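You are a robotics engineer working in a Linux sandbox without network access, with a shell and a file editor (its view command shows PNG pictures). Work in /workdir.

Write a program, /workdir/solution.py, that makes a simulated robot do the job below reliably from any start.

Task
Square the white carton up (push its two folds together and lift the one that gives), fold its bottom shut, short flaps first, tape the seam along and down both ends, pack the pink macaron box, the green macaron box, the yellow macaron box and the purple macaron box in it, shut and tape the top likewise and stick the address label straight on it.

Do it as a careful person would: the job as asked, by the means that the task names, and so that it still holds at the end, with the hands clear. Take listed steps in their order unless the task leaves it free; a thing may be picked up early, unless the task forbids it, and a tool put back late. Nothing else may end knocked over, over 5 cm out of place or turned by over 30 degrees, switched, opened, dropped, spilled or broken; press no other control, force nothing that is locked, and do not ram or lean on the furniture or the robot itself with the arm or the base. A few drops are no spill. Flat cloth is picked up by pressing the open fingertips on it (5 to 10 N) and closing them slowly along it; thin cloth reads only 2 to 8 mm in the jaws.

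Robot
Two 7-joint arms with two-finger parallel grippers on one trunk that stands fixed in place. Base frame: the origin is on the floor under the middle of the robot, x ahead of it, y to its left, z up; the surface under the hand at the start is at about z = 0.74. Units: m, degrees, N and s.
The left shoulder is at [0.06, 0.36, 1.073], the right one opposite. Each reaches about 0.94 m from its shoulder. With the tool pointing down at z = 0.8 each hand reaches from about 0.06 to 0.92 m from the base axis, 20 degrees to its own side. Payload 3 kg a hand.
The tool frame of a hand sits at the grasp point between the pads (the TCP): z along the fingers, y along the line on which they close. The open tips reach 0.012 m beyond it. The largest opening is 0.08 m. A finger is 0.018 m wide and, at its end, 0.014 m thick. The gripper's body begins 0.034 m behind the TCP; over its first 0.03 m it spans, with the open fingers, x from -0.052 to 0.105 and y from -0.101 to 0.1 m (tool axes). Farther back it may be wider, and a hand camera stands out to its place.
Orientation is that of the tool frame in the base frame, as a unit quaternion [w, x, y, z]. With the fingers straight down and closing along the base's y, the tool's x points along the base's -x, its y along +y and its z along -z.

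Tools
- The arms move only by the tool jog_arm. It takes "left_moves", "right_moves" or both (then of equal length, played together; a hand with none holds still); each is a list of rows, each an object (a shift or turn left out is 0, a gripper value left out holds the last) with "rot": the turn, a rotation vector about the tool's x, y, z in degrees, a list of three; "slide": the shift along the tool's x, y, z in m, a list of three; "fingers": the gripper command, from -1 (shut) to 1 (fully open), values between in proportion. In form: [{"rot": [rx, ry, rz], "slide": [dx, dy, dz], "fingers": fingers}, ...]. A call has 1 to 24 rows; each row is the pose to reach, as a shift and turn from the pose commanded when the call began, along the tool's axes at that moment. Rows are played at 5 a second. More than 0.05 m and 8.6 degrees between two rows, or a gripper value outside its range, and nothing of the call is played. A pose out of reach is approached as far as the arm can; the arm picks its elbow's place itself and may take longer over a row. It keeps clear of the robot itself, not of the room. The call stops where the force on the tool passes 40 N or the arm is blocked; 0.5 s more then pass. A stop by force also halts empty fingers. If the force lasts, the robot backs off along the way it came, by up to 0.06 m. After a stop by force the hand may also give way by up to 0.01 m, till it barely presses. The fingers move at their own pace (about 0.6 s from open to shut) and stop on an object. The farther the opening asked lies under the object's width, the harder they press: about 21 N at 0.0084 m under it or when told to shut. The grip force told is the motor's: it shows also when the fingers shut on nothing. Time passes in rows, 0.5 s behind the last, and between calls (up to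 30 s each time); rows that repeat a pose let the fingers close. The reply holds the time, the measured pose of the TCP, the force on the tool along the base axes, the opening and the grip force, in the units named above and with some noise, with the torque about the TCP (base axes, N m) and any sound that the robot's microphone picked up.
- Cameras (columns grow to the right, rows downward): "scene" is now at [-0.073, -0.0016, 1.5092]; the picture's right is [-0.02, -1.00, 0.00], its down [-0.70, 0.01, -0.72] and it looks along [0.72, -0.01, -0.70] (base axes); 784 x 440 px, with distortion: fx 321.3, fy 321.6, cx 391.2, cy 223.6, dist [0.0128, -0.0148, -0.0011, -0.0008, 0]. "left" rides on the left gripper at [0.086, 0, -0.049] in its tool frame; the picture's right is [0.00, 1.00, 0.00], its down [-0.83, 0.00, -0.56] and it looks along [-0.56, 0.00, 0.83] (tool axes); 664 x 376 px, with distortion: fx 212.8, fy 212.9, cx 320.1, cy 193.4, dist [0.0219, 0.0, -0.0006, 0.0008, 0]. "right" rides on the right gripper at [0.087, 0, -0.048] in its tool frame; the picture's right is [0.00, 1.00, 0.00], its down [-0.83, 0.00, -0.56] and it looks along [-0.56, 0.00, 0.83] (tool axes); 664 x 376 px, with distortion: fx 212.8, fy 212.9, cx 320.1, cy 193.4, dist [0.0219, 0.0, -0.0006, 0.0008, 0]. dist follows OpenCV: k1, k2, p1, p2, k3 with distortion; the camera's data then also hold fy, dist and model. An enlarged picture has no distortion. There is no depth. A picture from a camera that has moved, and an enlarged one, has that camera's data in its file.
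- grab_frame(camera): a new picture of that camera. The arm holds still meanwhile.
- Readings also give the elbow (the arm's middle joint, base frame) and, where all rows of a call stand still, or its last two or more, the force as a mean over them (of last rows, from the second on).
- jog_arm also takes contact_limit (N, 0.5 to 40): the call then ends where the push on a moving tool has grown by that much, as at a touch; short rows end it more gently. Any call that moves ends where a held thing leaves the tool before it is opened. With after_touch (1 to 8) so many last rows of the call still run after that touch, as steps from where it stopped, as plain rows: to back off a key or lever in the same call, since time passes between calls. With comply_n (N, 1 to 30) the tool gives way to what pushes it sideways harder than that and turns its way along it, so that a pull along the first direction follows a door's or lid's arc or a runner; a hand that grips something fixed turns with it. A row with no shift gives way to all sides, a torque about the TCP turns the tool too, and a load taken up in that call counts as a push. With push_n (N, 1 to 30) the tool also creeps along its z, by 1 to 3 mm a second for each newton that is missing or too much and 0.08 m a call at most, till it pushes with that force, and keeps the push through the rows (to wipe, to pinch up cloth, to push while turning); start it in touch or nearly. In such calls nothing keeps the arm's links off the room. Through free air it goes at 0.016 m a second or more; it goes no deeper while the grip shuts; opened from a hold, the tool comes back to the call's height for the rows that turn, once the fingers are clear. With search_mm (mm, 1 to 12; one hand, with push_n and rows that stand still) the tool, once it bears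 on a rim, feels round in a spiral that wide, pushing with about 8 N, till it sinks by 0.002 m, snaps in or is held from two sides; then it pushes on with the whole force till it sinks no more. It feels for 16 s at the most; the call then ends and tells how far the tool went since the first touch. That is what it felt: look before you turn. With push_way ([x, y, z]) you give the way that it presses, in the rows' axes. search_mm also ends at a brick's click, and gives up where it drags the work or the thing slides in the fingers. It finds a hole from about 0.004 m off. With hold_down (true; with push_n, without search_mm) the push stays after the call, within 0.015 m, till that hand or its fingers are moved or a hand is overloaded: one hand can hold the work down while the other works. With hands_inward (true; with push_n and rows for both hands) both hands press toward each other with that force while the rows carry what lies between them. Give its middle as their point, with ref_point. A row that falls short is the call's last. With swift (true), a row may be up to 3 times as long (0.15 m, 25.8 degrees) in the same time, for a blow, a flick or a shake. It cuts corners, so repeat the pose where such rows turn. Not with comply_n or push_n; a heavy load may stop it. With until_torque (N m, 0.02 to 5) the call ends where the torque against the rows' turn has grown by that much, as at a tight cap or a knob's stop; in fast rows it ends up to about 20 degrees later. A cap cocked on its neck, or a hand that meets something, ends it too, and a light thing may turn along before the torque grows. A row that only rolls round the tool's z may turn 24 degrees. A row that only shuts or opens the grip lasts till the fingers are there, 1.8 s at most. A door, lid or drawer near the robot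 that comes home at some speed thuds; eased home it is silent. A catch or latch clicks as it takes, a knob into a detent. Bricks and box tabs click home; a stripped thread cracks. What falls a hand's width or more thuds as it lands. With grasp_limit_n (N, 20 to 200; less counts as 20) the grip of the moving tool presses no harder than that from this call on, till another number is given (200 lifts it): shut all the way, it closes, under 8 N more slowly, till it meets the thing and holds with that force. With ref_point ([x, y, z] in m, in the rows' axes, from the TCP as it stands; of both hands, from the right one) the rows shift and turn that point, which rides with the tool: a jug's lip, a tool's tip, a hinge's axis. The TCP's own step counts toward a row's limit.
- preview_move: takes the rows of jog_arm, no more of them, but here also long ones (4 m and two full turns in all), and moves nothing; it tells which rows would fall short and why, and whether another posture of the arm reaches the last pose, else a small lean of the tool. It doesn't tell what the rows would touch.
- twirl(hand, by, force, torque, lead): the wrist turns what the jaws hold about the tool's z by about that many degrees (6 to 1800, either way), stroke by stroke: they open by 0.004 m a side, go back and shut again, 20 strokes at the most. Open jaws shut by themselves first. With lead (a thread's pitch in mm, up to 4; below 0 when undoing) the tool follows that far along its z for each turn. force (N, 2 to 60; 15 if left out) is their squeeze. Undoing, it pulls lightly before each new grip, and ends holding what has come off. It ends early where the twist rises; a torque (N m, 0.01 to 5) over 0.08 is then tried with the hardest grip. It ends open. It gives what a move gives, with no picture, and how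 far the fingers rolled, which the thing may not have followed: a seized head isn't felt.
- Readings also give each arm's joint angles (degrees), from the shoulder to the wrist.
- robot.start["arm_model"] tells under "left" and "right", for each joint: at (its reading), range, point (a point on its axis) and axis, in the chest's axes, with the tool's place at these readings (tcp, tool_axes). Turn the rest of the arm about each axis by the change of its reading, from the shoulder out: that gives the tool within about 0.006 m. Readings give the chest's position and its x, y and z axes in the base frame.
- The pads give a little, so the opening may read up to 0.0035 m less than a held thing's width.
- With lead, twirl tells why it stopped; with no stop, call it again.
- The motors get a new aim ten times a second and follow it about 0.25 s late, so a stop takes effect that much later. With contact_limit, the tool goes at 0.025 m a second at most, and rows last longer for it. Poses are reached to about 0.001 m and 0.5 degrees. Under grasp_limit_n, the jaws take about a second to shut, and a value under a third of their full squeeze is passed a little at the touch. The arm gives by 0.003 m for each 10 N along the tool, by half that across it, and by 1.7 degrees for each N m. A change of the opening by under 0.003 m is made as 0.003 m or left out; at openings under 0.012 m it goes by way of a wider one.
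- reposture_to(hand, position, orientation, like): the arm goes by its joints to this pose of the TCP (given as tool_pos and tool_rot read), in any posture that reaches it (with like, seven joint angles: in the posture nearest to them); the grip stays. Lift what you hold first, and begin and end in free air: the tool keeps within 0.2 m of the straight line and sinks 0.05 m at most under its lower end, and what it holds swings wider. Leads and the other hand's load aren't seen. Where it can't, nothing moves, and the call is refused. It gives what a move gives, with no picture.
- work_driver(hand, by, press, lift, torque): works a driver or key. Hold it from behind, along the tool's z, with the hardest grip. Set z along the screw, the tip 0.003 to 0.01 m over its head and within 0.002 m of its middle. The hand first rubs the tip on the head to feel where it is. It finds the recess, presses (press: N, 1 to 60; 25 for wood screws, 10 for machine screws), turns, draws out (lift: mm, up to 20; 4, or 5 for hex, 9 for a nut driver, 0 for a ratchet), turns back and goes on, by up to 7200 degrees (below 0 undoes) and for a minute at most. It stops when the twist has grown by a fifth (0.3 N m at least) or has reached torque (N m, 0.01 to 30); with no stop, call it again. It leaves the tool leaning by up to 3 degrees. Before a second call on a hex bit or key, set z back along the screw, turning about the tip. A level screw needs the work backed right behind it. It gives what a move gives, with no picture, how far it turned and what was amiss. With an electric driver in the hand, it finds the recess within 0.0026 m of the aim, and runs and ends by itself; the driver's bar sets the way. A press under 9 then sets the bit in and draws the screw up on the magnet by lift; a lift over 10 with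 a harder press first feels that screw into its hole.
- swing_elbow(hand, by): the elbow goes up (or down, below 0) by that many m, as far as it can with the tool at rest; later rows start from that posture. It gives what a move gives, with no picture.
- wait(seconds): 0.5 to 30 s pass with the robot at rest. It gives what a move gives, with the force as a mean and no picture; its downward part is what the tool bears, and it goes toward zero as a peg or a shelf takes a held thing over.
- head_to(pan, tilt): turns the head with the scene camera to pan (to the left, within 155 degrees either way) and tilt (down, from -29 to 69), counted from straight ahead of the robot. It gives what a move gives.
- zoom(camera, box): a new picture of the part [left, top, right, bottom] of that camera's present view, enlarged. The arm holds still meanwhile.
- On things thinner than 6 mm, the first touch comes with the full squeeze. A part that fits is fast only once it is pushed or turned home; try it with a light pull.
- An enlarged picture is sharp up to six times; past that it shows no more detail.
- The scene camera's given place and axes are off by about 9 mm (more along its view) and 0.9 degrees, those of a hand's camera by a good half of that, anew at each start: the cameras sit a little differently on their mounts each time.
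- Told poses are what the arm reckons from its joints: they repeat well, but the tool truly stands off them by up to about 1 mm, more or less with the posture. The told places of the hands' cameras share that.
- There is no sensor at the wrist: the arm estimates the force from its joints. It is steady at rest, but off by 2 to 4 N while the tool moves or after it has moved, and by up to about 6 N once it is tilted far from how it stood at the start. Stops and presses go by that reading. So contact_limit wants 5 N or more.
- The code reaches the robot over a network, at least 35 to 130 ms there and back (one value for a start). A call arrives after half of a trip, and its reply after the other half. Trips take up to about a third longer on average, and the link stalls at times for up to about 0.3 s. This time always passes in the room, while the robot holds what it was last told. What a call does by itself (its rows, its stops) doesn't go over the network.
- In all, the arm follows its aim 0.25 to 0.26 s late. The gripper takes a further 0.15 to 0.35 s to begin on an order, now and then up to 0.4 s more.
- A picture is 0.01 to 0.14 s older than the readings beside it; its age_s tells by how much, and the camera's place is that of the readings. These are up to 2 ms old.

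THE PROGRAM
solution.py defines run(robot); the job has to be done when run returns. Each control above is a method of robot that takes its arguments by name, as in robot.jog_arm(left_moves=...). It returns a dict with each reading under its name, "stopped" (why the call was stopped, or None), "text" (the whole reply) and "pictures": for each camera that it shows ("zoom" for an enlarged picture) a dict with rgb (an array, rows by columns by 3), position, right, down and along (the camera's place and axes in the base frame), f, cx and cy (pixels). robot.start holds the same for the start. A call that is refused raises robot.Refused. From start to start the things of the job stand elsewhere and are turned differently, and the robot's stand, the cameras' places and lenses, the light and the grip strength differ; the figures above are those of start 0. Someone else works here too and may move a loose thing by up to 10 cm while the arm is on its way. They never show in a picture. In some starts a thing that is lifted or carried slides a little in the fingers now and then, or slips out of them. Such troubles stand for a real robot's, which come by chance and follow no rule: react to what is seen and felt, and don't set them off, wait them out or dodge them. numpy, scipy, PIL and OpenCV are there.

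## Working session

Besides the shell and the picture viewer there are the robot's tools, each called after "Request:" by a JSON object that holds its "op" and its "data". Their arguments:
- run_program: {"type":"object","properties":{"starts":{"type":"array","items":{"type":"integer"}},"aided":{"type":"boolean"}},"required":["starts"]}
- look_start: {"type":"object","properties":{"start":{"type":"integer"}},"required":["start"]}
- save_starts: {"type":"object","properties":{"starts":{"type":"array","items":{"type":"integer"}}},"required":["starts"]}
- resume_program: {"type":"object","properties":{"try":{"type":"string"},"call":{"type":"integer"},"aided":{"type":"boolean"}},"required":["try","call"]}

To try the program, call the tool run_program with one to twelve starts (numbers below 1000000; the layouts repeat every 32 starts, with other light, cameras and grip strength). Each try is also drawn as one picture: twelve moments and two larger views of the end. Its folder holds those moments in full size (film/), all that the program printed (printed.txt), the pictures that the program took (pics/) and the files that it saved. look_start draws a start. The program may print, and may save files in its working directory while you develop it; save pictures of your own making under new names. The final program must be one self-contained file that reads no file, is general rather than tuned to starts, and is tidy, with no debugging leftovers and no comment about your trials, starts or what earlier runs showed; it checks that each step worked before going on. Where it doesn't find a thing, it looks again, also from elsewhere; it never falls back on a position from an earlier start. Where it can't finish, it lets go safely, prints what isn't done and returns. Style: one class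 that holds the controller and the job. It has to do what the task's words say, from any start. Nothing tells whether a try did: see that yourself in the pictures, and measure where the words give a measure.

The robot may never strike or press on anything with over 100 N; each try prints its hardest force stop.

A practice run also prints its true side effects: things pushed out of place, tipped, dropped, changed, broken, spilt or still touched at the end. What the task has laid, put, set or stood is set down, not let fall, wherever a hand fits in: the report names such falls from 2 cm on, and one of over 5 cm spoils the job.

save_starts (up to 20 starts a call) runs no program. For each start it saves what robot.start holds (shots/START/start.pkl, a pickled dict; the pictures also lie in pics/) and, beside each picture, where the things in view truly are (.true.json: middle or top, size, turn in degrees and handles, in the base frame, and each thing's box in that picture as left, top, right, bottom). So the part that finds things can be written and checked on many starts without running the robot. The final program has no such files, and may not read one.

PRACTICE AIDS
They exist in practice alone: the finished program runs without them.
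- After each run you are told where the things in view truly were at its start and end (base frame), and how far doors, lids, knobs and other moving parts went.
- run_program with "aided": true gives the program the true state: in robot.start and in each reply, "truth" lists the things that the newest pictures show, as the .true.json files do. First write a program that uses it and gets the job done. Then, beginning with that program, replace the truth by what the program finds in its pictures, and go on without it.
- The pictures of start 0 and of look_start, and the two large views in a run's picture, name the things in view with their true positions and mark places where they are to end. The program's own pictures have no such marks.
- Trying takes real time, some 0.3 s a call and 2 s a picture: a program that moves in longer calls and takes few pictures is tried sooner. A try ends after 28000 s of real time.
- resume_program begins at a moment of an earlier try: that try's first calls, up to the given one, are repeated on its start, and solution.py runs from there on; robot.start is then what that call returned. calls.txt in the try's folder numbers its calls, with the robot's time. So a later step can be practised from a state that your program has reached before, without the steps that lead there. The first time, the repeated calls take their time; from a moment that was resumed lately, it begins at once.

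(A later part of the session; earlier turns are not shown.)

```bash
cd /workdir/dev; cat job.py
```

```text
    # ------------------------------------------------------------------ squaring the carton up

    @property
    def along(self):
        return heading(self.yaw)

    @property
    def across(self):
        return heading(self.yaw + 90)

    def on_carton(self, along=0.0, across=0.0, level=0.0):
        return self.centre + self.along * along + self.across * across + Z * level

    def feeder(self):
        centre, yaw = self.things['label']
        return outline(centre + heading(yaw) * 0.026, yaw, (0.06, 0.06))

    def clutter(self, but=None):
        """Outline points of all that lies round the carton."""
        rings = [self.feeder()] + [outline(*self.things[name], BOX[:2] / 2) for name in self.unpacked if name != but]
        centre, yaw = self.things['gun']
        for middle, half in ((vec(0.036, 0.0075, 0), (0.05, 0.055)), (vec(-0.08, -0.0165, 0), (0.075, 0.012)),
                             (vec(0.11, -0.03, 0), (0.045, 0.033))):
            rings.append(outline(centre + turn(Z, yaw) @ middle, yaw, half))
        return np.vstack(rings)

    def plan_slide(self):
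        """Poses (centre, yaw) that take the flat carton to a place with room for a hand at each fold."""
        start, start_yaw = self.things['flat']
        clutter, half = self.clutter(), (HEIGHT / 2 + FLAP, (LENGTH + WIDTH) / 2)
        best = None
        for y in np.arange(-0.06, 0.13, 0.01):
            for yaw in (-12, -6, 0, 6, 12):
                goal = vec(max(self.table_edge + 0.06, 0.46), y, 0)
                room = min(rectangle_gap(clutter, goal, yaw, (0.045, half[1])), 0.045)
                for early_turn, early_shift in ((0.5, 0.5), (1, 0.5), (0, 0.5), (0.5, 0), (0.5, 1), (1, 1), (0, 0)):
                    middle = vec((start[0] + goal[0]) / 2, start[1] + (y - start[1]) * early_shift, 0)
                    way = np.array([[*start, start_yaw], [*middle, start_yaw + (yaw - start_yaw) * early_turn], [*goal, yaw]])
                    poses = [a + (b - a) * part for a, b in zip(way, way[1:]) for part in (0.25, 0.5, 0.75, 1)]
                    gap = min(0.02, *(rectangle_gap(clutter, pose[:3], pose[3], half) for pose in poses))
                    merit = gap + room - 0.05 * abs(y - 0.03) - 0.0003 * abs(yaw)
                    if best is None or merit > best[0] + 1e-6:
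                        best = merit, [(pose[:3], pose[3]) for pose in poses]
        return best[1]

    def slide_flat_carton(self):
        """Draws the flat carton into the clear under the fingertips of both hands."""
        def fingertips(centre, yaw, lift):
            return [(centre + heading(yaw + 90) * SIDE[hand] * 0.108 + Z * (TABLE + level + lift),
                     leaning(heading(yaw + 90) * SIDE[hand], 0), 0.025) for hand, level in zip(HANDS, (0.020, 0.0225))]

        for attempt in range(4):
            way = self.plan_slide()
            centre, yaw = self.things['flat']
            if np.linalg.norm(way[-1][0] - centre) < 0.015 and abs(way[-1][1] - yaw) < 8:
                return
            self.move_both([fingertips(centre, yaw, 0.2), fingertips(centre, yaw, 0.08)])
            if self.has_moved('flat'):
                self.park()
                self.survey()
                continue
            press = -0.0005 * attempt
            self.move_both([fingertips(centre, yaw, 0.015)], speed=0.1)
            self.move_both([fingertips(centre, yaw, press)], speed=0.04)
            self.move_both([fingertips(*pose, press) for pose in way], speed=0.08, spin=20)
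            self.move_both([fingertips(*way[-1], 0.06)])
            self.park()
            self.things['flat'] = way[-1]
            self.survey()
            if np.linalg.norm(way[-1][0] - self.things['flat'][0]) < 0.015:
                return
        self.require(False, 'the flat carton would not slide into the clear')

    @staticmethod
    def at_folds(left_fold, right_fold, leans=(0, 0), pitch=0):
        """Poses that lay the sides of the parted fingers against the carton's two folds."""
        diagonal = unit((left_fold - right_fold) * [1, 1, 0])
        poses = []
        for hand, fold, lean in zip(HANDS, (left_fold, right_fold), leans):
            axes = turn(diagonal, pitch) @ leaning(diagonal * SIDE[hand], lean)
            poses.append((fold - axes @ vec(-FINGER, 0, 0.007), axes, 0.025))
        return poses

    def holding_folds(self, middle, diagonal, corner, pitch):
        """Poses that hold the carton by its folds with its walls opened to the given corner angle."""
        span = np.sqrt(LENGTH ** 2 + WIDTH ** 2 + 2 * LENGTH * WIDTH * cos(corner)) + 0.004
        steepest = np.degrees(np.arctan2(LENGTH * sin(corner), WIDTH + LENGTH * cos(corner)))
        lean = max(np.interp(corner, [60, 90], [12, 25]), 0.29 * pitch)
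        return self.at_folds(middle + diagonal * span / 2, middle - diagonal * span / 2, (max(lean, steepest - 42), lean), pitch)

    def open_and_stand(self):
        """Pushes the folds together, lifts the left one, bends the creases and stands the carton bottom up."""
        centre, yaw = self.things['flat']
        diagonal, half = heading(yaw + 90), (LENGTH + WIDTH) / 2
        middle = centre - heading(yaw) * 0.022 + Z * (TABLE + 0.007)

        def beside(gap, lift=0.0):
            return self.at_folds(middle + diagonal * (half + gap) + Z * lift, middle - diagonal * (half + gap) + Z * lift)

        self.move_both([beside(0.012, 0.2), beside(0.012, 0.08)])
        if self.has_moved('flat'):
            return False
        self.move_both([beside(0.012, 0.02)], speed=0.1)
        self.move_both([beside(0.012)], speed=0.05)
        pivot = middle - diagonal * (half - 0.009) - Z * 0.002
        self.move_both([self.at_folds(middle + diagonal * (half - 0.009), pivot)], speed=0.02)
        self.move_both([self.at_folds(pivot + (diagonal * cos(angle) + Z * sin(angle)) * (2 * half - 0.018), pivot)
                        for angle in (1, 2, 3, 4, 6, 8, 10, 13, 16)], speed=0.04)
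        raised = middle * [1, 1, 0] + Z * (TABLE + 0.22)
        self.move_both([self.holding_folds(raised, diagonal, corner, 0) for corner in (45, 60, 75, 90)], speed=0.08)
        place = vec(min(self.table_edge + 0.11, 0.575), centre[1], raised[2])
        self.move_both([self.holding_folds(raised + (place - raised) * part, heading(yaw * (1 - part) + 90), 90, 90 * part)
                        for part in np.arange(1, 7) / 6], speed=0.08, spin=25)
        self.move_both([self.holding_folds(place, Y, corner, 90) for corner in (100, 110, 118, 124)], speed=0.04, hold=4)
        standing = place * [1, 1, 0] + Z * (TABLE + 0.16)
        self.move_both([self.holding_folds(place, Y, 114, 90), self.holding_folds(place, Y, 105, 90),
                        self.holding_folds(standing, Y, 105, 90)], speed=0.05)
        self.move_both([self.holding_folds(standing, Y, corner, 90) for corner in (90, 75, 55)], speed=0.05)
        self.move_both([self.holding_folds(standing + Z * 0.16, Y, 45, 90), self.holding_folds(standing + Z * 0.24, Y, 20, 25)])
        self.centre, self.yaw = place * [1, 1, 0], 56
        return True

    def work_place(self):
        return vec(max(self.table_edge + 0.1, min(0.55, self.table_back - 0.26)), 0.02, 0)

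    def work_yaw(self):
        return np.interp(self.work_place()[0], [0.55, 0.6], [-10, -17])

    def square_up(self):
        self.park()
        self.survey()
        self.calibrate()
        self.arrange_boxes()
        for _ in range(3):
            self.slide_flat_carton()
            stood = self.open_and_stand()
            self.park()
            if stood and self.find_carton(0, 0):
                return
            self.survey()
        self.require(False, 'the carton did not open and stand')

    # ------------------------------------------------------------------ flaps

    def at_flap(self, hand, kind, angle, inward, lean, reach=0.06, lift=0.0):
        """A pose with both fingertips on a flap, to push it inward or outward.

        The angle is 0 for an upright flap and 90 for a shut one. The right hand works the right long flap
        and the far short one; there its camera is turned away from what stands behind the carton.
        """
        outward = (self.across if kind == 'long' else -self.along) * SIDE[hand]
        hinge = self.centre + (outward * SIDE_HINGE + Z * self.rim if kind == 'long'
                               else outward * END_HINGE + Z * (self.rim - CARD))
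        side = 1 if inward else -1
        to_edge, normal = Z * cos(angle) - outward * sin(angle), side * (outward * cos(angle) + Z * sin(angle))
        axes = leaning(outward, lean)
        if side * (angle + lean) >= 0:
            position = hinge + to_edge * reach + normal * (0.002 + FINGER * abs(axes[:, 0] @ normal)) - axes[:, 2] * TIP
        else:
            position = hinge + to_edge * FLAP + normal * 0.002 - axes @ vec(-side * FINGER, 0, TIP - FLAP + reach)
        if kind == 'short' and hand == RIGHT:
            axes = axes @ turn(Z, 180)
        return position + Z * lift, axes, 0.07

    def at_flaps(self, *arguments, **options):
        return [self.at_flap(hand, *arguments, **options) for hand in HANDS]

    def circling(self, *bearings):
        """Waypoints over the flaps, from the short ones (bearing 0) round to the long ones (90)."""
        pairs = []
        for bearing in bearings:
            outward, middle = heading(self.yaw + 180 - bearing), self.on_carton(level=self.rim + 0.125)
            pairs.append([(middle + outward * 0.16, leaning(outward, 0), 0.07),
                          (middle - outward * 0.16, leaning(heading(self.yaw + 180 + bearing), 0), 0.07)])
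        return pairs

    def reach_inside(self, kind):
        self.move_both([self.at_flaps(kind, 11, False, 14, lift=0.06)])
        self.move_both([self.at_flaps(kind, 11, False, 14), self.at_flaps(kind, -20, False, 12)], speed=0.1)

    def spread(self, kind, angle, seconds=0):
        """Bends a pair of flaps outward from within, so that they stay out of the way."""
        self.move_both([self.at_flaps(kind, step, False, 5) for step in np.linspace(-35, angle, 5)], speed=0.09, hold=seconds)
        back = [self.at_flaps(kind, step, False, 5) for step in np.linspace(angle + 15, -35, 3)]
        self.move_both(back + [self.at_flaps(kind, -35, False, 5, lift=0.07)], speed=0.14)

    def carry(self, place, *grip):
        """Slides the carton to a place between two hands that bear on its long flaps."""
        start, start_yaw, way = self.centre, self.yaw, []
        for part in np.arange(1, 7) / 6:
            self.centre, self.yaw = start + (place - start) * part, start_yaw + (self.work_yaw() - start_yaw) * part
            way.append(self.at_flaps('long', *grip))
        self.move_both(way, speed=0.08, spin=25)

    def carry_from_within(self, place):
        middle = self.on_carton(level=self.rim + 0.135)
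        self.move_both([[(middle + heading(bearing) * SIDE[hand] * 0.16, leaning(heading(bearing) * SIDE[hand], 0), 0.07) for hand in HANDS]
                        for bearing in np.linspace(90, self.yaw + 90, 4)[1:]])
        self.reach_inside('long')
        self.carry(place, -20, False, 12)

    def crease_short_flaps(self, start):
        """Folds both short flaps well past shut, since they spring back."""
        self.move_both(self.circling(90, 60, 30) + [self.at_flaps('short', start, True, 5, lift=0.07)])
        self.move_both([self.at_flaps('short', start, True, 5)], speed=0.15)
        self.move_both([self.at_flaps('short', angle, True, np.clip(angle / 4, 5, 23), 0.055)
                        for angle in np.linspace(start, 120, 15)[1:]], speed=0.08, hold=1)
        self.move_both([self.at_flaps('short', 90, True, 23, 0.055, lift) for lift in (0, 0.1)], speed=0.14)
        self.move_both(self.circling(10, 35, 60, 90))

    def shut_long_flap(self, hand):
        def pushing(angle):
            return self.at_flap(hand, 'long', angle, True, 10 + 0.28 * max(angle, 0), np.interp(angle, [0, 50, 90], [0.075, 0.048, 0.042]))

        self.move_one(hand, *map(pushing, (-30, -15, 0)), speed=0.1)
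        self.move_one(hand, *map(pushing, np.arange(7.5, 91, 7.5)), speed=0.07)
        self.move_one(hand, self.shifted(hand, -Z * 0.0025))

    def shut_long_flaps(self):
        """The left hand keeps both short flaps down while the first long flap comes over them."""
        self.move_both([self.at_flaps('long', -70, True, 10, lift=0.08)])
        self.move_both([self.at_flaps('long', -70, True, 10)], speed=0.15)
        self.move_both([self.at_flaps('long', angle, True, 10) for angle in (-55, -45, -30, -15, 4)], speed=0.1, hold=0.6)
        self.carry(self.work_place(), 4, True, 10)
        self.move_both([self.at_flaps('long', angle, True, 10) for angle in (-15, -30, -40)], speed=0.12)
        outside = [self.at_flap(LEFT, 'long', -40, True, 10, lift=lift) for lift in (0.07, 0)]
        over, above, down = [(self.on_carton(0, 0.05, self.rim + level), leaning(self.across, 0), 0.08)
                             for level in (0.117, 0.057, 0.0045)]
        self.move_one(LEFT, outside[0], over, above)
        self.move_one(LEFT, down, speed=0.05)
        self.shut_long_flap(RIGHT)
        self.move_one(LEFT, over, *outside)
        self.shut_long_flap(LEFT)
        self.call('wait', seconds=6)
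        self.move_both([self.at_flaps('long', 70, True, 30, 0.045), self.at_flaps('long', 45, True, 25, 0.05),
                        self.at_flaps('long', 45, True, 20, 0.05, lift=0.05)], speed=0.12)
        self.park()
        self.require(self.find_carton(89, 52), 'the long flaps do not lie over the short ones')

    def fold_bottom(self):
        self.carry_from_within(self.work_place())
        self.spread('long', -80)
        self.crease_short_flaps(-20)
        self.shut_long_flaps()

    def fold_top(self):
        self.crease_short_flaps(-75)
        self.shut_long_flaps()

    # ------------------------------------------------------------------ tape

    def take_gun(self):
        for _ in range(4):
            centre, yaw = self.things['gun']
            grip, axes = centre + turn(Z, yaw) @ GUN_GRIP + Z * GUN_LEVEL, leaning(-heading(yaw), 0)
            self.move_one(RIGHT, (grip + Z * 0.3, axes, 0.06), (grip + Z * 0.11, axes))
            if self.has_moved('gun'):
                continue
            centre, yaw = self.things['gun']
            grip, axes = centre + turn(Z, yaw) @ GUN_GRIP + Z * GUN_LEVEL, leaning(-heading(yaw), 0)
            self.move_one(RIGHT, (grip + Z * 0.045, axes))
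            if self.move_one(RIGHT, (grip, axes), speed=0.06, may_stop=True):
                self.set_fingers(RIGHT, 0, grasp_limit_n=200)
                if abs(self.opening(RIGHT) - 0.022) < 0.005:
                    self.gun_home = centre, yaw
                    self.gun_in_tool = axes.T @ (centre + Z * GUN_LEVEL - grip), axes.T @ turn(Z, yaw)
                    self.move_one(RIGHT, (grip + Z * 0.03, axes), speed=0.08)
                    return
            self.set_fingers(RIGHT, 0.06)
< truncated lines 271-339 >
... -tail, -55)):
                break
        else:
            self.require(False, 'the tape did not take on the near end')
        self.cut_tape(wall, -tail)
        self.move_one(RIGHT, self.roller_at(-end - 0.04, -tail, -40), self.roller_at(-end - 0.05, 0.04, -20), speed=0.1)
        self.move_one(RIGHT, self.roller_at(-0.05, 0.08, 0, -0.1))
        self.return_gun()
        self.move_one(LEFT, self.shifted(LEFT, Z * 0.06 + self.across * 0.06))
        self.park()
        self.require(self.find_carton(90, 90) and self.seam_is_taped(), 'the tape does not hold the seam')

    def cut_tape(self, wall, height):
        """Rocks the gun forward on its roller till the blade has gone through the tape."""
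        for tilt in (-47, -43, -40, -37, -34):
            self.roll_tape((wall - max(0, tilt + 48) * 0.0004, height, tilt))
            if self.heard('snap'):
                return
        self.require(False, 'the tape was not cut')

    # ------------------------------------------------------------------ packing

    def turn_upright(self):
        """Squeezes the long walls between both hands and rolls the carton over on to its taped bottom."""
        def squeezing(level, roll, lean, gap=-0.004):
            poses = []
            for hand in HANDS:
                outward, camera = self.across * SIDE[hand], turn(self.across, roll) @ -Z
                axes = tool_axes(-outward * cos(lean) - camera * sin(lean), camera)
                reach = SIDE_HINGE + CARD / 2 + gap + FINGER * abs(sin(lean))
                poses.append((self.centre + Z * level + outward * reach - axes[:, 2] * TIP, axes, 0.08))
            return poses

        start, carried, finish = RIM_BOTTOM_UP - 0.0865, TABLE + 0.21, TABLE + 0.0875
        self.move_both([squeezing(TABLE + 0.33, 0, -60, 0.1), squeezing(TABLE + 0.26, 0, -38, 0.03), squeezing(start, 0, -38, 0.015)])
        self.move_both([squeezing(start, 0, -38)], speed=0.04)
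        self.move_both([squeezing(carried, 0, -20)] + [squeezing(carried, roll, lean) for roll, lean in ((45, -5), (90, 0), (135, 5), (180, 20))]
                       + [squeezing(finish + 0.015, 180, 25)], speed=0.1)
        self.move_both([squeezing(finish - 0.001, 180, 25)], speed=0.03)
        self.rim = RIM_UPRIGHT
        self.move_both([squeezing(finish, 180, 25, 0.02), squeezing(TABLE + 0.26, 180, 25, 0.05), squeezing(TABLE + 0.3, 90, 0, 0.1)])
        self.park()
        self.require(self.find_carton(0, 0), 'the carton does not stand on its bottom')

    def spread_top(self):
        self.carry_from_within(self.packing_place())
        self.spread('long', -88, 3)
        self.move_both(self.circling(90, 60, 30, 10))
        self.reach_inside('short')
        self.spread('short', -100, 4)
        self.move_both(self.circling(10, 35, 60, 90))
        self.park()

    @staticmethod
    def holding_box(centre, box_axes, opening=None):
        """The pose that grips a box near its top; the hand leans so that its camera rides high."""
        return centre + box_axes @ vec(-0.008, 0, BOX[2] / 2 - 0.002), box_axes @ leaning(X, -14), opening

    def shoulder(self, hand):
        return vec(*self.readings['chest position']) + vec(0.06, 0.36 * SIDE[hand], 0)

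    def overreach(self, hand, pose):
        """By how much a pose lies beyond what the arm reaches in comfort."""
        return np.linalg.norm(pose[0] - pose[1][:, 2] * 0.21 - self.shoulder(hand)) - 0.79

    def hovering(self, hand, pose, lift):
        """A pose above another, drawn in towards the shoulder as far as the arm needs."""
        position, axes, opening = pose
        position = position + Z * lift
        back = unit((self.shoulder(hand) - position) * [1, 1, 0])
        return position + back * max(0, self.overreach(hand, (position, axes)) + 0.01), axes, opening

    def box_grip(self, centre, yaw, rolls=(0, -7, 7)):
        """The hand and pose that suit a box on the table best. A roll adds reach, or lifts the hand over the feeder."""
        hand = LEFT if centre[1] > 0.04 else RIGHT
        by_feeder = rectangle_gap(self.feeder(), centre, yaw, (0.06, 0.1)) < 0.01
        grips = []
        for bearing in (wrap(yaw * SIDE[hand] - 90, 180) + 90 + flip for flip in (0, -180, 180)):
            for roll in rolls:
                box_axes = turn(Z, bearing * SIDE[hand]) @ turn(X, roll)
                pose = self.holding_box(centre + Z * (TABLE + BOX[2] / 2), box_axes, 0.066 if abs(roll) < 10 else 0.08)
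                too_low = by_feeder and roll * ((self.feeder().mean(axis=0) - centre) @ box_axes[:, 1]) <= 0
                cost = 1000 * max(0, self.overreach(hand, pose)) + 10 * too_low + 0.2 * abs(roll) + 0.01 * abs(bearing - 110)
                if -25 < bearing < 205:
                    grips.append((cost, pose))
        return hand, min(grips, key=lambda grip: grip[0])[1]

    def room_to_grip(self, centre, yaw, place):
        """The gap between a hand on a box and the spread flaps of a carton at the given place."""
        body = outline(centre, yaw, (0.09, 0.1))
        return min(rectangle_gap(body, place, self.work_yaw(), half) for half in ((0.115, 0.15), (0.19, 0.08)))

    def packing_place(self):
        """Where the open carton stands clear of everything and leaves the most room to pick the boxes up."""
        def merit(place):
            rooms = [min(0.03, self.room_to_grip(*self.things[name], place)) for name in self.unpacked]
            footing = rectangle_gap(self.clutter(), place, self.work_yaw(), (END_HINGE, SIDE_HINGE))
            return sum(rooms) + 4 * min(footing, 0.025) - 0.05 * np.linalg.norm(place - self.work_place())

        return max((self.work_place() + Y * shift for shift in np.arange(-0.12, 0.021, 0.01)), key=merit)

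    def take_box(self, name, rolls=(0, -7, 7)):
        """Grips a box, and tells with which hand."""
        for _ in range(5):
            hand, pose = self.box_grip(*self.things[name], rolls)
            sideways = (self.park_pose(hand)[1] + pose[1])[:, 0] + Y * SIDE[hand] * 0.3
            self.move_one(hand, self.hovering(hand, (pose[0], tool_axes(pose[1][:, 2], sideways), pose[2]), 0.27),
                          self.hovering(hand, pose, 0.2), self.hovering(hand, pose, 0.1))
            if not self.has_moved(name, hand):
                pose = self.box_grip(*self.things[name], rolls)[1]
                self.move_one(hand, (pose[0] + Z * 0.03, *pose[1:]))
                if self.move_one(hand, pose, contact_limit=10, may_stop=True):
                    self.set_fingers(hand, 0, grasp_limit_n=25)
                    if abs(self.opening(hand) - BOX[1]) < 0.011:
                        return hand
                self.set_fingers(hand, pose[2])
            self.park(hand)
            self.find_thing(name)
        self.require(False, f'the {name} box could not be gripped')

    def is_handy(self, centre, yaw, place):
        return self.overreach(*self.box_grip(centre, yaw)) < 0.003 and self.room_to_grip(centre, yaw, place) > 0

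    def bring_box_near(self, name, place):
        """Moves a box that lies too far off, or in the way of the flaps, to a free spot."""
        centre, yaw = self.things[name]
        side = SIDE[self.box_grip(centre, yaw)[0]]
        clutter = self.clutter(but=name)
        spots = [vec(x, y * side, 0) for x in np.arange(self.table_edge + 0.09, 0.8, 0.02) for y in np.arange(0.24, 0.5, 0.02)]
        spots = [spot for spot in spots if self.is_handy(spot, yaw, place) and self.room_to_grip(spot, yaw, place) > 0.02]
        self.require(spots, f'there is no free spot for the {name} box')
        spot = max(spots, key=lambda spot: min(0.045, rectangle_gap(clutter, spot, yaw, BOX[:2] / 2)) - 0.02 * np.linalg.norm(spot - centre))
        hand = self.take_box(name, (0, -7, 7, -20, 20, -28, 28))
        position, axes = self.aim[hand]
        down = position + spot - self.things[name][0], axes, None
        self.move_one(hand, self.hovering(hand, (position, axes, None), 0.1), self.hovering(hand, down, 0.1),
                      self.hovering(hand, down, 0.025), speed=0.12)
        self.move_one(hand, down, contact_limit=8, may_stop=True)
        self.set_fingers(hand, 0.08, hold=0.4)
        self.things[name] = spot, yaw
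        self.park(hand)
        self.find_thing(name)

    def arrange_boxes(self):
        place = self.packing_place()
        for name in self.unpacked:
            if not self.is_handy(*self.things[name], place):
                self.bring_box_near(name, place)

    def pack_box(self, name, slot, roll):
        """Sets a box across the carton. The hand rolls so that its body dips inside and clears the end wall."""
        hand = self.take_box(name)
        outward = self.along * np.sign(slot)
        box_axes = turn(np.cross(outward, Z), roll) @ turn(Z, self.yaw + 90 * SIDE[hand])
        low_edge = self.on_carton(slot, 0, TABLE + 2 * CARD + 0.004) - outward * BOX[1] / 2
        centre = low_edge + turn(np.cross(outward, Z), roll) @ (outward * BOX[1] + Z * BOX[2]) / 2
        over, above, down = [self.holding_box(centre + Z * lift, box_axes) for lift in (0.21, 0.035, 0)]
        position, axes = self.aim[hand]
        self.move_one(hand, self.shifted(hand, Z * 0.03), speed=0.1)
        self.move_one(hand, self.hovering(hand, (position, axes, None), over[0][2] - position[2]), over)
        self.move_one(hand, above, speed=0.12)
        self.move_one(hand, down, contact_limit=8, may_stop=True)
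        self.set_fingers(hand, BOX[1] + 0.009, hold=0.4)
        self.move_one(hand, self.shifted(hand, -0.025 * down[1][:, 2]), speed=0.05)
        self.park(hand)

    def pack(self):
        self.spread_top()
        for name, (slot, roll) in zip(BOXES, ((0.087, 25), (-0.087, 25), (0.037, 19), (-0.037, 15))):
            self.require(self.find_carton(-58, -48), 'the open carton is not to be seen')
            self.find_thing(name)
            self.pack_box(name, slot, roll)
            self.unpacked.remove(name)
        self.require(self.find_carton(-58, -48), 'the open carton is not to be seen')

    # ------------------------------------------------------------------ label

    @staticmethod
    def pinching(hinge, forward, slope, opening=None):
        """The left hand's pose with a corner of the pads on the label's near third, which slopes up from its hinge."""
        to_hinge, left = forward * cos(slope) - Z * sin(slope), np.cross(Z, forward)
        axes = tool_axes(to_hinge * cos(50) - left * sin(50), -left * cos(50) - to_hinge * sin(50))
        return hinge - to_hinge * 0.037, axes, opening

    def take_label(self):
        """Pinches the end of the label that stands out over the feeder and peels it off."""
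        for _ in range(4):
            centre, yaw = self.things['label']
            forward = heading(yaw)
            hinge = centre - forward * LABEL_LENGTH / 6 + Z * (LABEL_LEVEL - 0.001)
            self.move_one(LEFT, (hinge - forward * 0.1 + Z * 0.25, leaning(-forward, 0), 0.05),
                          self.pinching(hinge - forward * 0.06 + Z * 0.15, forward, 45))
            if self.has_moved('label'):
                continue
            self.move_one(LEFT, self.pinching(hinge - forward * 0.04, forward, 32), speed=0.12)
            self.move_one(LEFT, self.pinching(hinge, forward, 32), speed=0.05)
            self.set_fingers(LEFT, 0, hold=0.6, grasp_limit_n=200)
            self.move_one(LEFT, self.pinching(hinge - forward * 0.07 + Z * 0.1, forward, 40), speed=0.04)
            self.move_one(LEFT, self.shifted(LEFT, Z * 0.06))
            if self.holds_label():
                return
        self.require(False, 'the label did not come off the feeder')

    def pressing(self, along, across, lift):
        """The right hand's pose with its shut fingertips on the carton's top."""
        axes = leaning(-self.across, 35)
        return self.on_carton(along, across, self.rim + CARD / 2 + FINGER * sin(35) + lift) - axes[:, 2] * TIP, axes, 0.0

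    def stick_label(self):
        """Lays the label far end first on the left half of the top, and presses it down from there."""
        self.find_thing('label')
        self.take_label()
        third, top, lane = LABEL_LENGTH / 3, self.rim + CARD / 2, LABEL_WIDTH / 2 - 0.003
        far_end = self.on_carton(LABEL_LENGTH / 2, lane, top)

        def laying(rise, slope, lift=0.0):
            return self.pinching(far_end + 2 * third * (Z * sin(rise) - self.along * cos(rise)) + Z * lift, self.along, slope)

        self.move_one(LEFT, laying(50, 40, 0.03))
        self.move_one(LEFT, laying(50, 40, -0.001), speed=0.04)
        self.move_one(LEFT, laying(35, 45), laying(20, 55), laying(10, 62), laying(3, 66), speed=0.04, spin=15)
        self.move_one(RIGHT, self.pressing(third, -0.08, 0.1), self.pressing(third, lane - 0.015, 0.015))
        self.move_one(RIGHT, self.pressing(third, lane - 0.015, -0.003), speed=0.03)
        self.set_fingers(LEFT, 0.02, hold=0.4)
        self.move_one(LEFT, self.shifted(LEFT, Z * 0.015 - self.along * 0.045), speed=0.025)
        self.move_one(LEFT, self.shifted(LEFT, Z * 0.1 + self.across * 0.1))
        self.park(LEFT)
        for along in (0, -third):
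            self.move_one(RIGHT, self.shifted(RIGHT, Z * 0.025), self.pressing(along, lane, 0.022), speed=0.1)
            self.move_one(RIGHT, self.pressing(along, lane, -0.003), speed=0.04, hold=0.4)
        self.move_one(RIGHT, self.shifted(RIGHT, Z * 0.03), speed=0.05)
        self.park()
        self.require(self.find_carton(90, 90) and self.label_is_straight(), 'the label does not lie straight on the carton')

    # ------------------------------------------------------------------ the whole job

    def let_go(self):
        """Leaves off safely: the gun goes back to its place and the hands go clear."""
        try:
            if self.gun_home is not None:
                self.move_one(RIGHT, self.shifted(RIGHT, Z * 0.1), speed=0.05, may_stop=True)
                self.return_gun()
            self.park()
        except (RuntimeError, self.robot.Refused) as trouble:
            print('The hands could not go clear:', trouble)

    def steps(self):
        return [('square the carton up', self.square_up), ('fold its bottom shut', self.fold_bottom),
                ('tape the bottom', self.tape_seam), ('turn the carton upright', self.turn_upright),
                ('pack the boxes', self.pack), ('fold the top shut', self.fold_top),
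                ('tape the top', self.tape_seam), ('stick the label on', self.stick_label)]

    def run(self):
        steps = self.steps()
        for index, (_, step) in enumerate(steps):
            try:
                step()
            except (RuntimeError, self.robot.Refused) as trouble:
                self.let_go()
                print(f'Stopped because {trouble}. Not done:', '; '.join(name for name, _ in steps[index:]))
                return
        print('The carton is packed, taped and labelled.')


def run(robot):
    Packer(robot).run()
```

```bash
cd /workdir/dev; cat dbg.py mk.py pr.sh mont.py
```

```text
# ======================================================================= development only
import inspect, os, pickle, time, traceback
np.set_printoptions(precision=4, suppress=True, linewidth=200)
T0 = time.time()
EDGES = [.476, .424, .38, .48, .476, .472, .428, .428, .424, .38, .432, .432, .38, .48, .384, .432]
BACKS = [.976, .896, .804, .944, .892, .98, .9, .916, .92, .844, .82, .896, .852, .944, .84, .876]
NAMES = dict({b: b + ' macaron box' for b in BOXES}, gun='red tape gun', label='address label')
def log(*a):
    with open('log.txt', 'a') as f: f.write(' '.join(str(x) for x in a) + '\n')
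def start_no(): return int(re.search(r'_start(\d+)', os.getcwd()).group(1))
def block(c, half, z0, z1):
    return np.array([c + vec(i * half[0], j * half[1], z) for i in (-1, 1) for j in (-1, 1) for z in (z0, z1)])
class Logged(Packer):
    def __init__(s, robot):
        s.n = 0; s.truth = {}; s.fresh = {}; s.np = 0; s.stage = ''
        s.note(robot.start)
        if RESUME:
            robot.start.setdefault('pictures', {})
            s.set_up_cameras = lambda: None
        super().__init__(robot)
        if RESUME:
            s.__dict__.update(pickle.loads(RESUME[start_no()]))
            log('resumed at', s.stage, s.n)
    def note(s, rep):
        if rep.get('truth'): s.fresh = {t['name']: t for t in rep['truth']}; s.truth.update(s.fresh)
    def where(s):
        st = [f'{f.function}:{f.lineno}' for f in inspect.stack(0)[2:9] if f.function not in ('move', 'move_one', 'move_both', 'call', 'set_fingers', 'run', 'go', 'picture', '<listcomp>')]
        return '<'.join(st[:2])
    def call(s, control, **k):
        s.n += 1
        rep = super().call(control, **k); s.note(rep)
        if control not in ('zoom', 'grab_frame'):
            hands = [h for h in HANDS if h + '_moves' in k or k.get('hand') == h] or HANDS
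            out = ['#%d t%.0f %s %s' % (s.n, s.readings['time'], s.where(), '' if control == 'jog_arm' else control)]
            for h in HANDS:
                F = s.force(h)
                if h in hands: out.append('%s%s F%s o%.0f' % (h[0].upper(), np.round(s.measured(h)[0] * 1000).astype(int), np.round(F).astype(int), s.opening(h) * 1000))
                elif np.linalg.norm(F) > 6: out.append('%s F%s' % (h[0], np.round(F).astype(int)))
            if s.gun_home is not None: out.append('T%s' % np.round(s.readings['right_torque'], 1)); out.append(s.gun_truth())
            out += re.findall(r'heard:.*', rep['text'])
            if rep['stopped']: out.append('STOP ' + rep['stopped'][:110])
            log(re.sub(r'\[ +', '[', re.sub(' +', ' ', ' '.join(out))), '|', s.ct())
        return rep
    def gun_truth(s):
        t = s.fresh.get('red tape gun')
        if not t: return ''
        p, M = s.measured(RIGHT)
        return 'gun%s' % np.round((M.T @ (vec(*t['centre']) - p) - s.gun_in_tool[0]) * 1000).astype(int)
    def ct(s):
        out = []
        for n, t in s.fresh.items():
            if n == 'white carton inside': out.append('in%s y%.0f' % (np.round(vec(*t.get('top', t.get('centre'))) * 1000).astype(int), t['yaw']))
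            elif n.startswith('white carton ') and abs(t['now']) > 2.5: out.append(''.join(w[0] for w in n.split()[2:]) + '%.0f' % t['now'])
        return ' '.join(sorted(out))
    def picture(s, camera, points=None):
        v = super().picture(camera, points); s.np += 1
        os.makedirs('views', exist_ok=True)
        d = dict(v, rgb=cv2.imencode('.png', v['rgb'])[1], truth=dict(s.truth), fresh=dict(s.fresh), where=s.where(), stage=s.stage, n=s.n, tag=getattr(s, 'tag', ''),
                 hands={h: (*s.measured(h), s.opening(h)) for h in HANDS}, guess=(s.centre, s.yaw, s.rim), mounts=s.mounts, things=dict(s.things))
        pickle.dump(d, open('views/%03d_%s.pkl' % (s.n, camera), 'wb'))
        return v
    KEEP = 'n truth things table_edge table_back centre yaw rim gun_home gun_in_tool mounts stage unpacked'.split()
    def save(s, name):
        s.stage = name
        pickle.dump({k: getattr(s, k) for k in s.KEEP if hasattr(s, k)}, open('state_%s.pkl' % name, 'wb'))
        log('=== stage', name, 'after call', s.n, 't=%.0f wall=%.0f' % (s.readings['time'], time.time() - T0))
    def steps(s):
        def wrapped(i, f):
            def go():
                s.save(str(i))
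                try: f()
                except Exception: log(traceback.format_exc()[-700:]); raise
                if i == LAST: s.save(str(i + 1))
            return go
        first = int(s.stage) if s.stage else 0
        return [(n, wrapped(i, f)) for i, (n, f) in enumerate(super().steps())][first:LAST + 1]
    def true_thing(s, name):
        T = s.truth
        if name == 'flat':
            i = T['white carton inside']; a = heading(i['yaw'])
            if 'white carton' in s.fresh: c = vec(*T['white carton']['centre']) + a * .08
            else: c = vec(*i['top']) + np.cross(Z, a) * .05 + a * .08
            return c * [1, 1, 0], wrap(i['yaw'] + 90, 180)
        t = T[NAMES[name]]
        return vec(*t['centre']) * [1, 1, 0], wrap(t['yaw'] + 90, 180) if name == 'label' else t['yaw']
    def true_carton(s):
        T = s.fresh; i = T['white carton inside']; a = heading(i['yaw']); p = vec(*i['top']) * [1, 1, 0]
        th = [T[k]['now'] if 'back' not in k else 180 - T[k]['now'] for k in ('white carton left wall', 'white carton right wall', 'white carton back wall') if k in T]
        th = th[0] if th else 90
        m = np.cross(Z, a) * (1 if s.rim == RIM_BOTTOM_UP else -1)
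        if 'white carton' in T: m = np.cross(Z, a) * np.sign(np.cross(Z, a) @ (p - T['white carton']['centre']))
        return p + .08 * (a * cos(th) + m * (sin(th) - 1)), wrap(i['yaw'] - 20, 180) + 20, th
class Aided(Logged):
    def survey(s):
        s.tag = 'survey'; s.table_edge = EDGES[start_no() % 32] + .02; s.table_back = BACKS[start_no() % 32]
        if not s.things:
            s.call('head_to', pan=0, tilt=47)
            v = s.call('grab_frame', camera='scene')['pictures']['scene']
            s.mounts['scene'].update(place=v['position'], axes=np.column_stack([v['right'], v['down'], v['along']]))
            s.picture('scene', block(vec(.7, 0, 0), (.35, .7), .74, .8))
        s.picture('scene', block(vec(.65, .3, 0), (.27, .38), .74, .8)); s.picture('scene', block(vec(.65, -.3, 0), (.27, .38), .74, .8))
        s.things = {n: s.true_thing(n) for n in [*NAMES, 'flat']}
        s.tag = 'flat'
        for c in ('scene', *HANDS): s.picture(c, block(s.things['flat'][0], (.2, .25), .74, .75))
        s.things['flat'] = s.true_thing('flat'); log('things', s.things)
    def calibrate(s):
        s.tag = 'calib'; c = s.things['flat'][0]
        for bearing, r in ((160, .15), (40, .2)):
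            s.move_both([[(c + vec(.11 * cos(bearing) - .03, SIDE[h] * r, TABLE + .33), leaning(heading(SIDE[h] * bearing), 0), .08) for h in HANDS]])
            for h in HANDS: s.picture(h, block(c, (.2, .25), .74, .75))
        s.park()
    def has_moved(s, name, hand=None):
        s.tag = 'hover ' + name; old = s.things[name]
        for h in {'flat': HANDS, 'gun': [RIGHT], 'label': [RIGHT, 'scene']}.get(name, [hand]): s.picture(h, block(old[0], (.2, .2), .74, .8))
        s.things[name] = new = s.true_thing(name)
        moved = np.linalg.norm(new[0] - old[0]) > .012 or abs(wrap(new[1] - old[1], 180)) > 8
        if moved: log('MOVED', name, old, new)
        return moved
    def find_thing(s, name):
        s.tag = 'find ' + name
        s.picture('scene', block(s.things[name][0], (.18, .18), .74, .8)); s.things[name] = s.true_thing(name)
    def find_carton(s, short, long, cameras=('scene', *HANDS)):
        s.tag = 'carton %d %d' % (short, long)
        for c in cameras: s.picture(c, block(s.centre, (.21, .19), .74, s.rim + .08))
        c, yaw, th = s.true_carton(); log('  carton moved by', np.round((c - s.centre) * 1000), 'yaw', round(yaw - s.yaw), 'skew', th)
        s.centre, s.yaw = c, yaw
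        log('  ', ' '.join('%s%s y%.0f t%.0f' % (n, s.fresh[NAMES[n]]['centre'], s.fresh[NAMES[n]]['yaw'], s.fresh[NAMES[n]]['tilt']) for n in NAMES if NAMES[n] in s.fresh and np.linalg.norm(vec(*s.fresh[NAMES[n]]['centre'])[:2] - c[:2]) < .15))
        return abs(s.fresh['white carton inside']['top'][2] - (.926 if s.rim == RIM_BOTTOM_UP else .847)) < .015
    def check_gun(s):
        s.tag = 'gun in hand'; p, M = s.measured(RIGHT); s.picture(RIGHT); s.picture('scene', block(p - Z * .1, (.15, .15), -.15, .15))
    def seam_is_taped(s): return True
    def label_is_straight(s): return True
    def holds_label(s):
        s.tag = 'label in hand'; p, M = s.measured(LEFT)
        for c in ('scene', *HANDS): s.picture(c, block(p + X * .05, (.12, .1), -.14, .04))
        t = s.fresh.get('address label'); log('  label', t, 'in tool', t and M.T @ (t['centre'] - p)); return True
def run(robot):
    CLASS(robot).run()
#!/usr/bin/env python3
"""mk.py final | mk.py CLASS [last=N] [from=TRY:STAGE] [see=file] [extra=file]"""
import sys,glob,re,py_compile
a=dict(x.split('=') for x in sys.argv[2:]); D='/workdir/dev/'
src=''.join(open(D+f).read() for f in ('head.py','ctl.py',a.get('see','see0.py'),'job.py'))
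if sys.argv[1]!='final':
    res={}
    if 'from' in a:
        t,st=a['from'].split(':')
        for f in sorted(glob.glob(f'/workdir/runs/{t}_start*/state_{st}.pkl')):
            import pickle; res[int(re.search(r'_start(\d+)',f).group(1))]=open(f,'rb').read(); print(f,'call',pickle.load(open(f,'rb'))['n'])
    src+=open(D+'dbg.py').read()+(open(D+a['extra']).read() if 'extra' in a else '')+f'\nRESUME={res!r}\nLAST={a.get("last",7)}\nCLASS={sys.argv[1]}\n'
open('/workdir/solution.py','w').write(src); py_compile.compile('/workdir/solution.py',doraise=True)
#!/bin/bash
# all logs of the newest try number
n=$(ls /workdir/runs | cut -d_ -f1 | sort -n | tail -1)
for d in /workdir/runs/${n}_*${2}; do echo $d; cat $d/log.txt $d/printed.txt 2>/dev/null | cut -c1-${1:-260}; done
#!/usr/bin/env python3
import sys,glob,os
from PIL import Image, ImageDraw
# mont.py cols scale name...   (names in the newest run, or paths)
os.path.exists("/workdir/pics/m.png") and os.remove("/workdir/pics/m.png")
cols=int(sys.argv[1]); sc=float(sys.argv[2])
run=sorted(glob.glob('/workdir/runs/*'),key=lambda d:int(os.path.basename(d).split('_')[0]))[-1]
fs=[]
for n in sys.argv[3:]:
    fs+= sorted(glob.glob(n)) if '/' in n and glob.glob(n) else sorted(glob.glob(f'{run}/{n}.png'))
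ims=[Image.open(f).convert('RGB') for f in fs]
w=int(max(i.width for i in ims)*sc); h=int(max(i.height for i in ims)*sc)
M=Image.new('RGB',(w*cols,h*((len(ims)+cols-1)//cols)))
for k,i in enumerate(ims):
    i=i.resize((int(i.width*sc),int(i.height*sc)),Image.LANCZOS); ImageDraw.Draw(i).text((3,2),os.path.basename(fs[k])[:-4],fill=(255,255,0))
    M.paste(i,((k%cols)*w,(k//cols)*h))
M.save('/workdir/pics/m.png'); print(run,M.size)
```

```bash
cd /workdir/dev; sed -n 268,342p job.py
```

```text
                    self.move_one(RIGHT, (grip + Z * 0.03, axes), speed=0.08)
                    return
            self.set_fingers(RIGHT, 0.06)
            self.move_one(RIGHT, self.shifted(RIGHT, Z * 0.1))
        self.require(False, 'the tape gun could not be gripped')

    def holding_gun(self, centre, gun_axes):
        offset, axes_in_tool = self.gun_in_tool
        axes = gun_axes @ axes_in_tool.T
        return centre - axes @ offset, axes

    def roller_at(self, along, height, tilt, across=0.0):
        """The right hand's pose with the gun's roller at a place over the seam; at tilt 0 its nose points down."""
        gun_axes = turn(self.across, tilt) @ np.column_stack([-Z, self.along, -self.across])
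        return self.holding_gun(self.on_carton(along, across, self.rim + CARD / 2 + height) - gun_axes @ GUN_ROLLER, gun_axes)

    def return_gun(self):
        centre, yaw = self.gun_home
        high, low, down = [self.holding_gun(centre + Z * (GUN_LEVEL + lift), turn(Z, yaw)) for lift in (0.25, 0.02, -0.001)]
        self.move_one(RIGHT, high, low)
        self.move_one(RIGHT, down, speed=0.04, may_stop=True)
        self.set_fingers(RIGHT, 0.06, hold=0.4)
        self.gun_home = None
        self.move_one(RIGHT, self.shifted(RIGHT, Z * 0.1))

    def hold_seam(self):
        """The left hand presses both long flaps shut, a finger on each, near the end where the tape will finish."""
        axes, top = turn(self.across, -20) @ leaning(-self.along, 0), self.rim + CARD / 2
        self.move_one(LEFT, (self.on_carton(-0.09, 0.1, top + 0.16), leaning(self.across - self.along, 0), 0.05),
                      (self.on_carton(-0.08, 0, top + 0.12), axes), (self.on_carton(-0.075, 0, top + 0.067), axes))
        self.move_one(LEFT, (self.on_carton(-0.075, 0, top + 0.011), axes), speed=0.05)

    def hold_beside_seam(self):
        axes, top = leaning(self.across, 40), self.rim + CARD / 2
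        self.move_one(LEFT, self.shifted(LEFT, Z * 0.05),
                      (self.on_carton(-0.1, 0.15, top + 0.12), leaning(self.across - self.along, 0), 0.07),
                      (self.on_carton(0, 0.16, top + 0.09), axes), (self.on_carton(0, 0.06, top + 0.03), axes))
        self.move_one(LEFT, (self.on_carton(0, 0.06, top + 0.012), axes), speed=0.03)

    def roll_tape(self, *way, speed=0.035):
        """Runs the roller along (along, height, tilt) places; tells whether tape was heard to come off the roll."""
        self.sounds = []
        self.move_one(RIGHT, *(self.roller_at(*place) for place in way), speed=speed, spin=20)
        return self.heard('rip')

    def tape_seam(self):
        """Lays one strip up the far end, along the seam and down the near end, and cuts it there."""
        end, tail, radius = END_HINGE + CARD / 2, 0.062, ROLLER_RADIUS
        self.hold_seam()
        self.require(self.find_carton(90, 90, [RIGHT]), 'the flaps are not held shut')
        self.take_gun()
        self.move_one(RIGHT, self.shifted(RIGHT, Z * 0.22), self.roller_at(end + 0.03, 0.07, 10, -0.15),
                      self.roller_at(end + 0.03, 0.05, 10))
        self.check_gun()
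        self.move_one(RIGHT, self.roller_at(end + 0.03, -tail, 10), speed=0.1)
        for bite in (0.005, 0.008, 0.011):
            self.roll_tape((end + radius - bite, -tail, 10), speed=0.02)
            if self.roll_tape((end + radius - bite, -0.02, 10)):
                break
        else:
            self.require(False, 'the tape did not take on the far end')
        low = radius - 0.003
        corner = [(end + (radius - 0.004) * cos(angle), low * sin(angle), 10 - angle / 9) for angle in (0, 20, 45, 70, 90)]
        self.require(self.roll_tape(*corner, (0.03, low, 0)), 'no tape ran along the seam')
        self.hold_beside_seam()
        self.require(self.roll_tape((-0.09, low + 0.0005, -12), (0.003 - end, low + 0.0015, -18), speed=0.04), 'no tape ran along the seam')
        self.roll_tape(*[(-end - (radius + 0.001) * sin(angle), (radius + 0.001) * cos(angle) - 0.002, -18 - 0.41 * angle)
                         for angle in (22, 45, 67, 90)])
        for bite in (0.007, 0.01, 0.013):
            wall = bite - end - radius
            self.roll_tape((wall, -0.012, -55), speed=0.02)
            if self.roll_tape((wall, -tail, -55)):
                break
        else:
            self.require(False, 'the tape did not take on the near end')
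```

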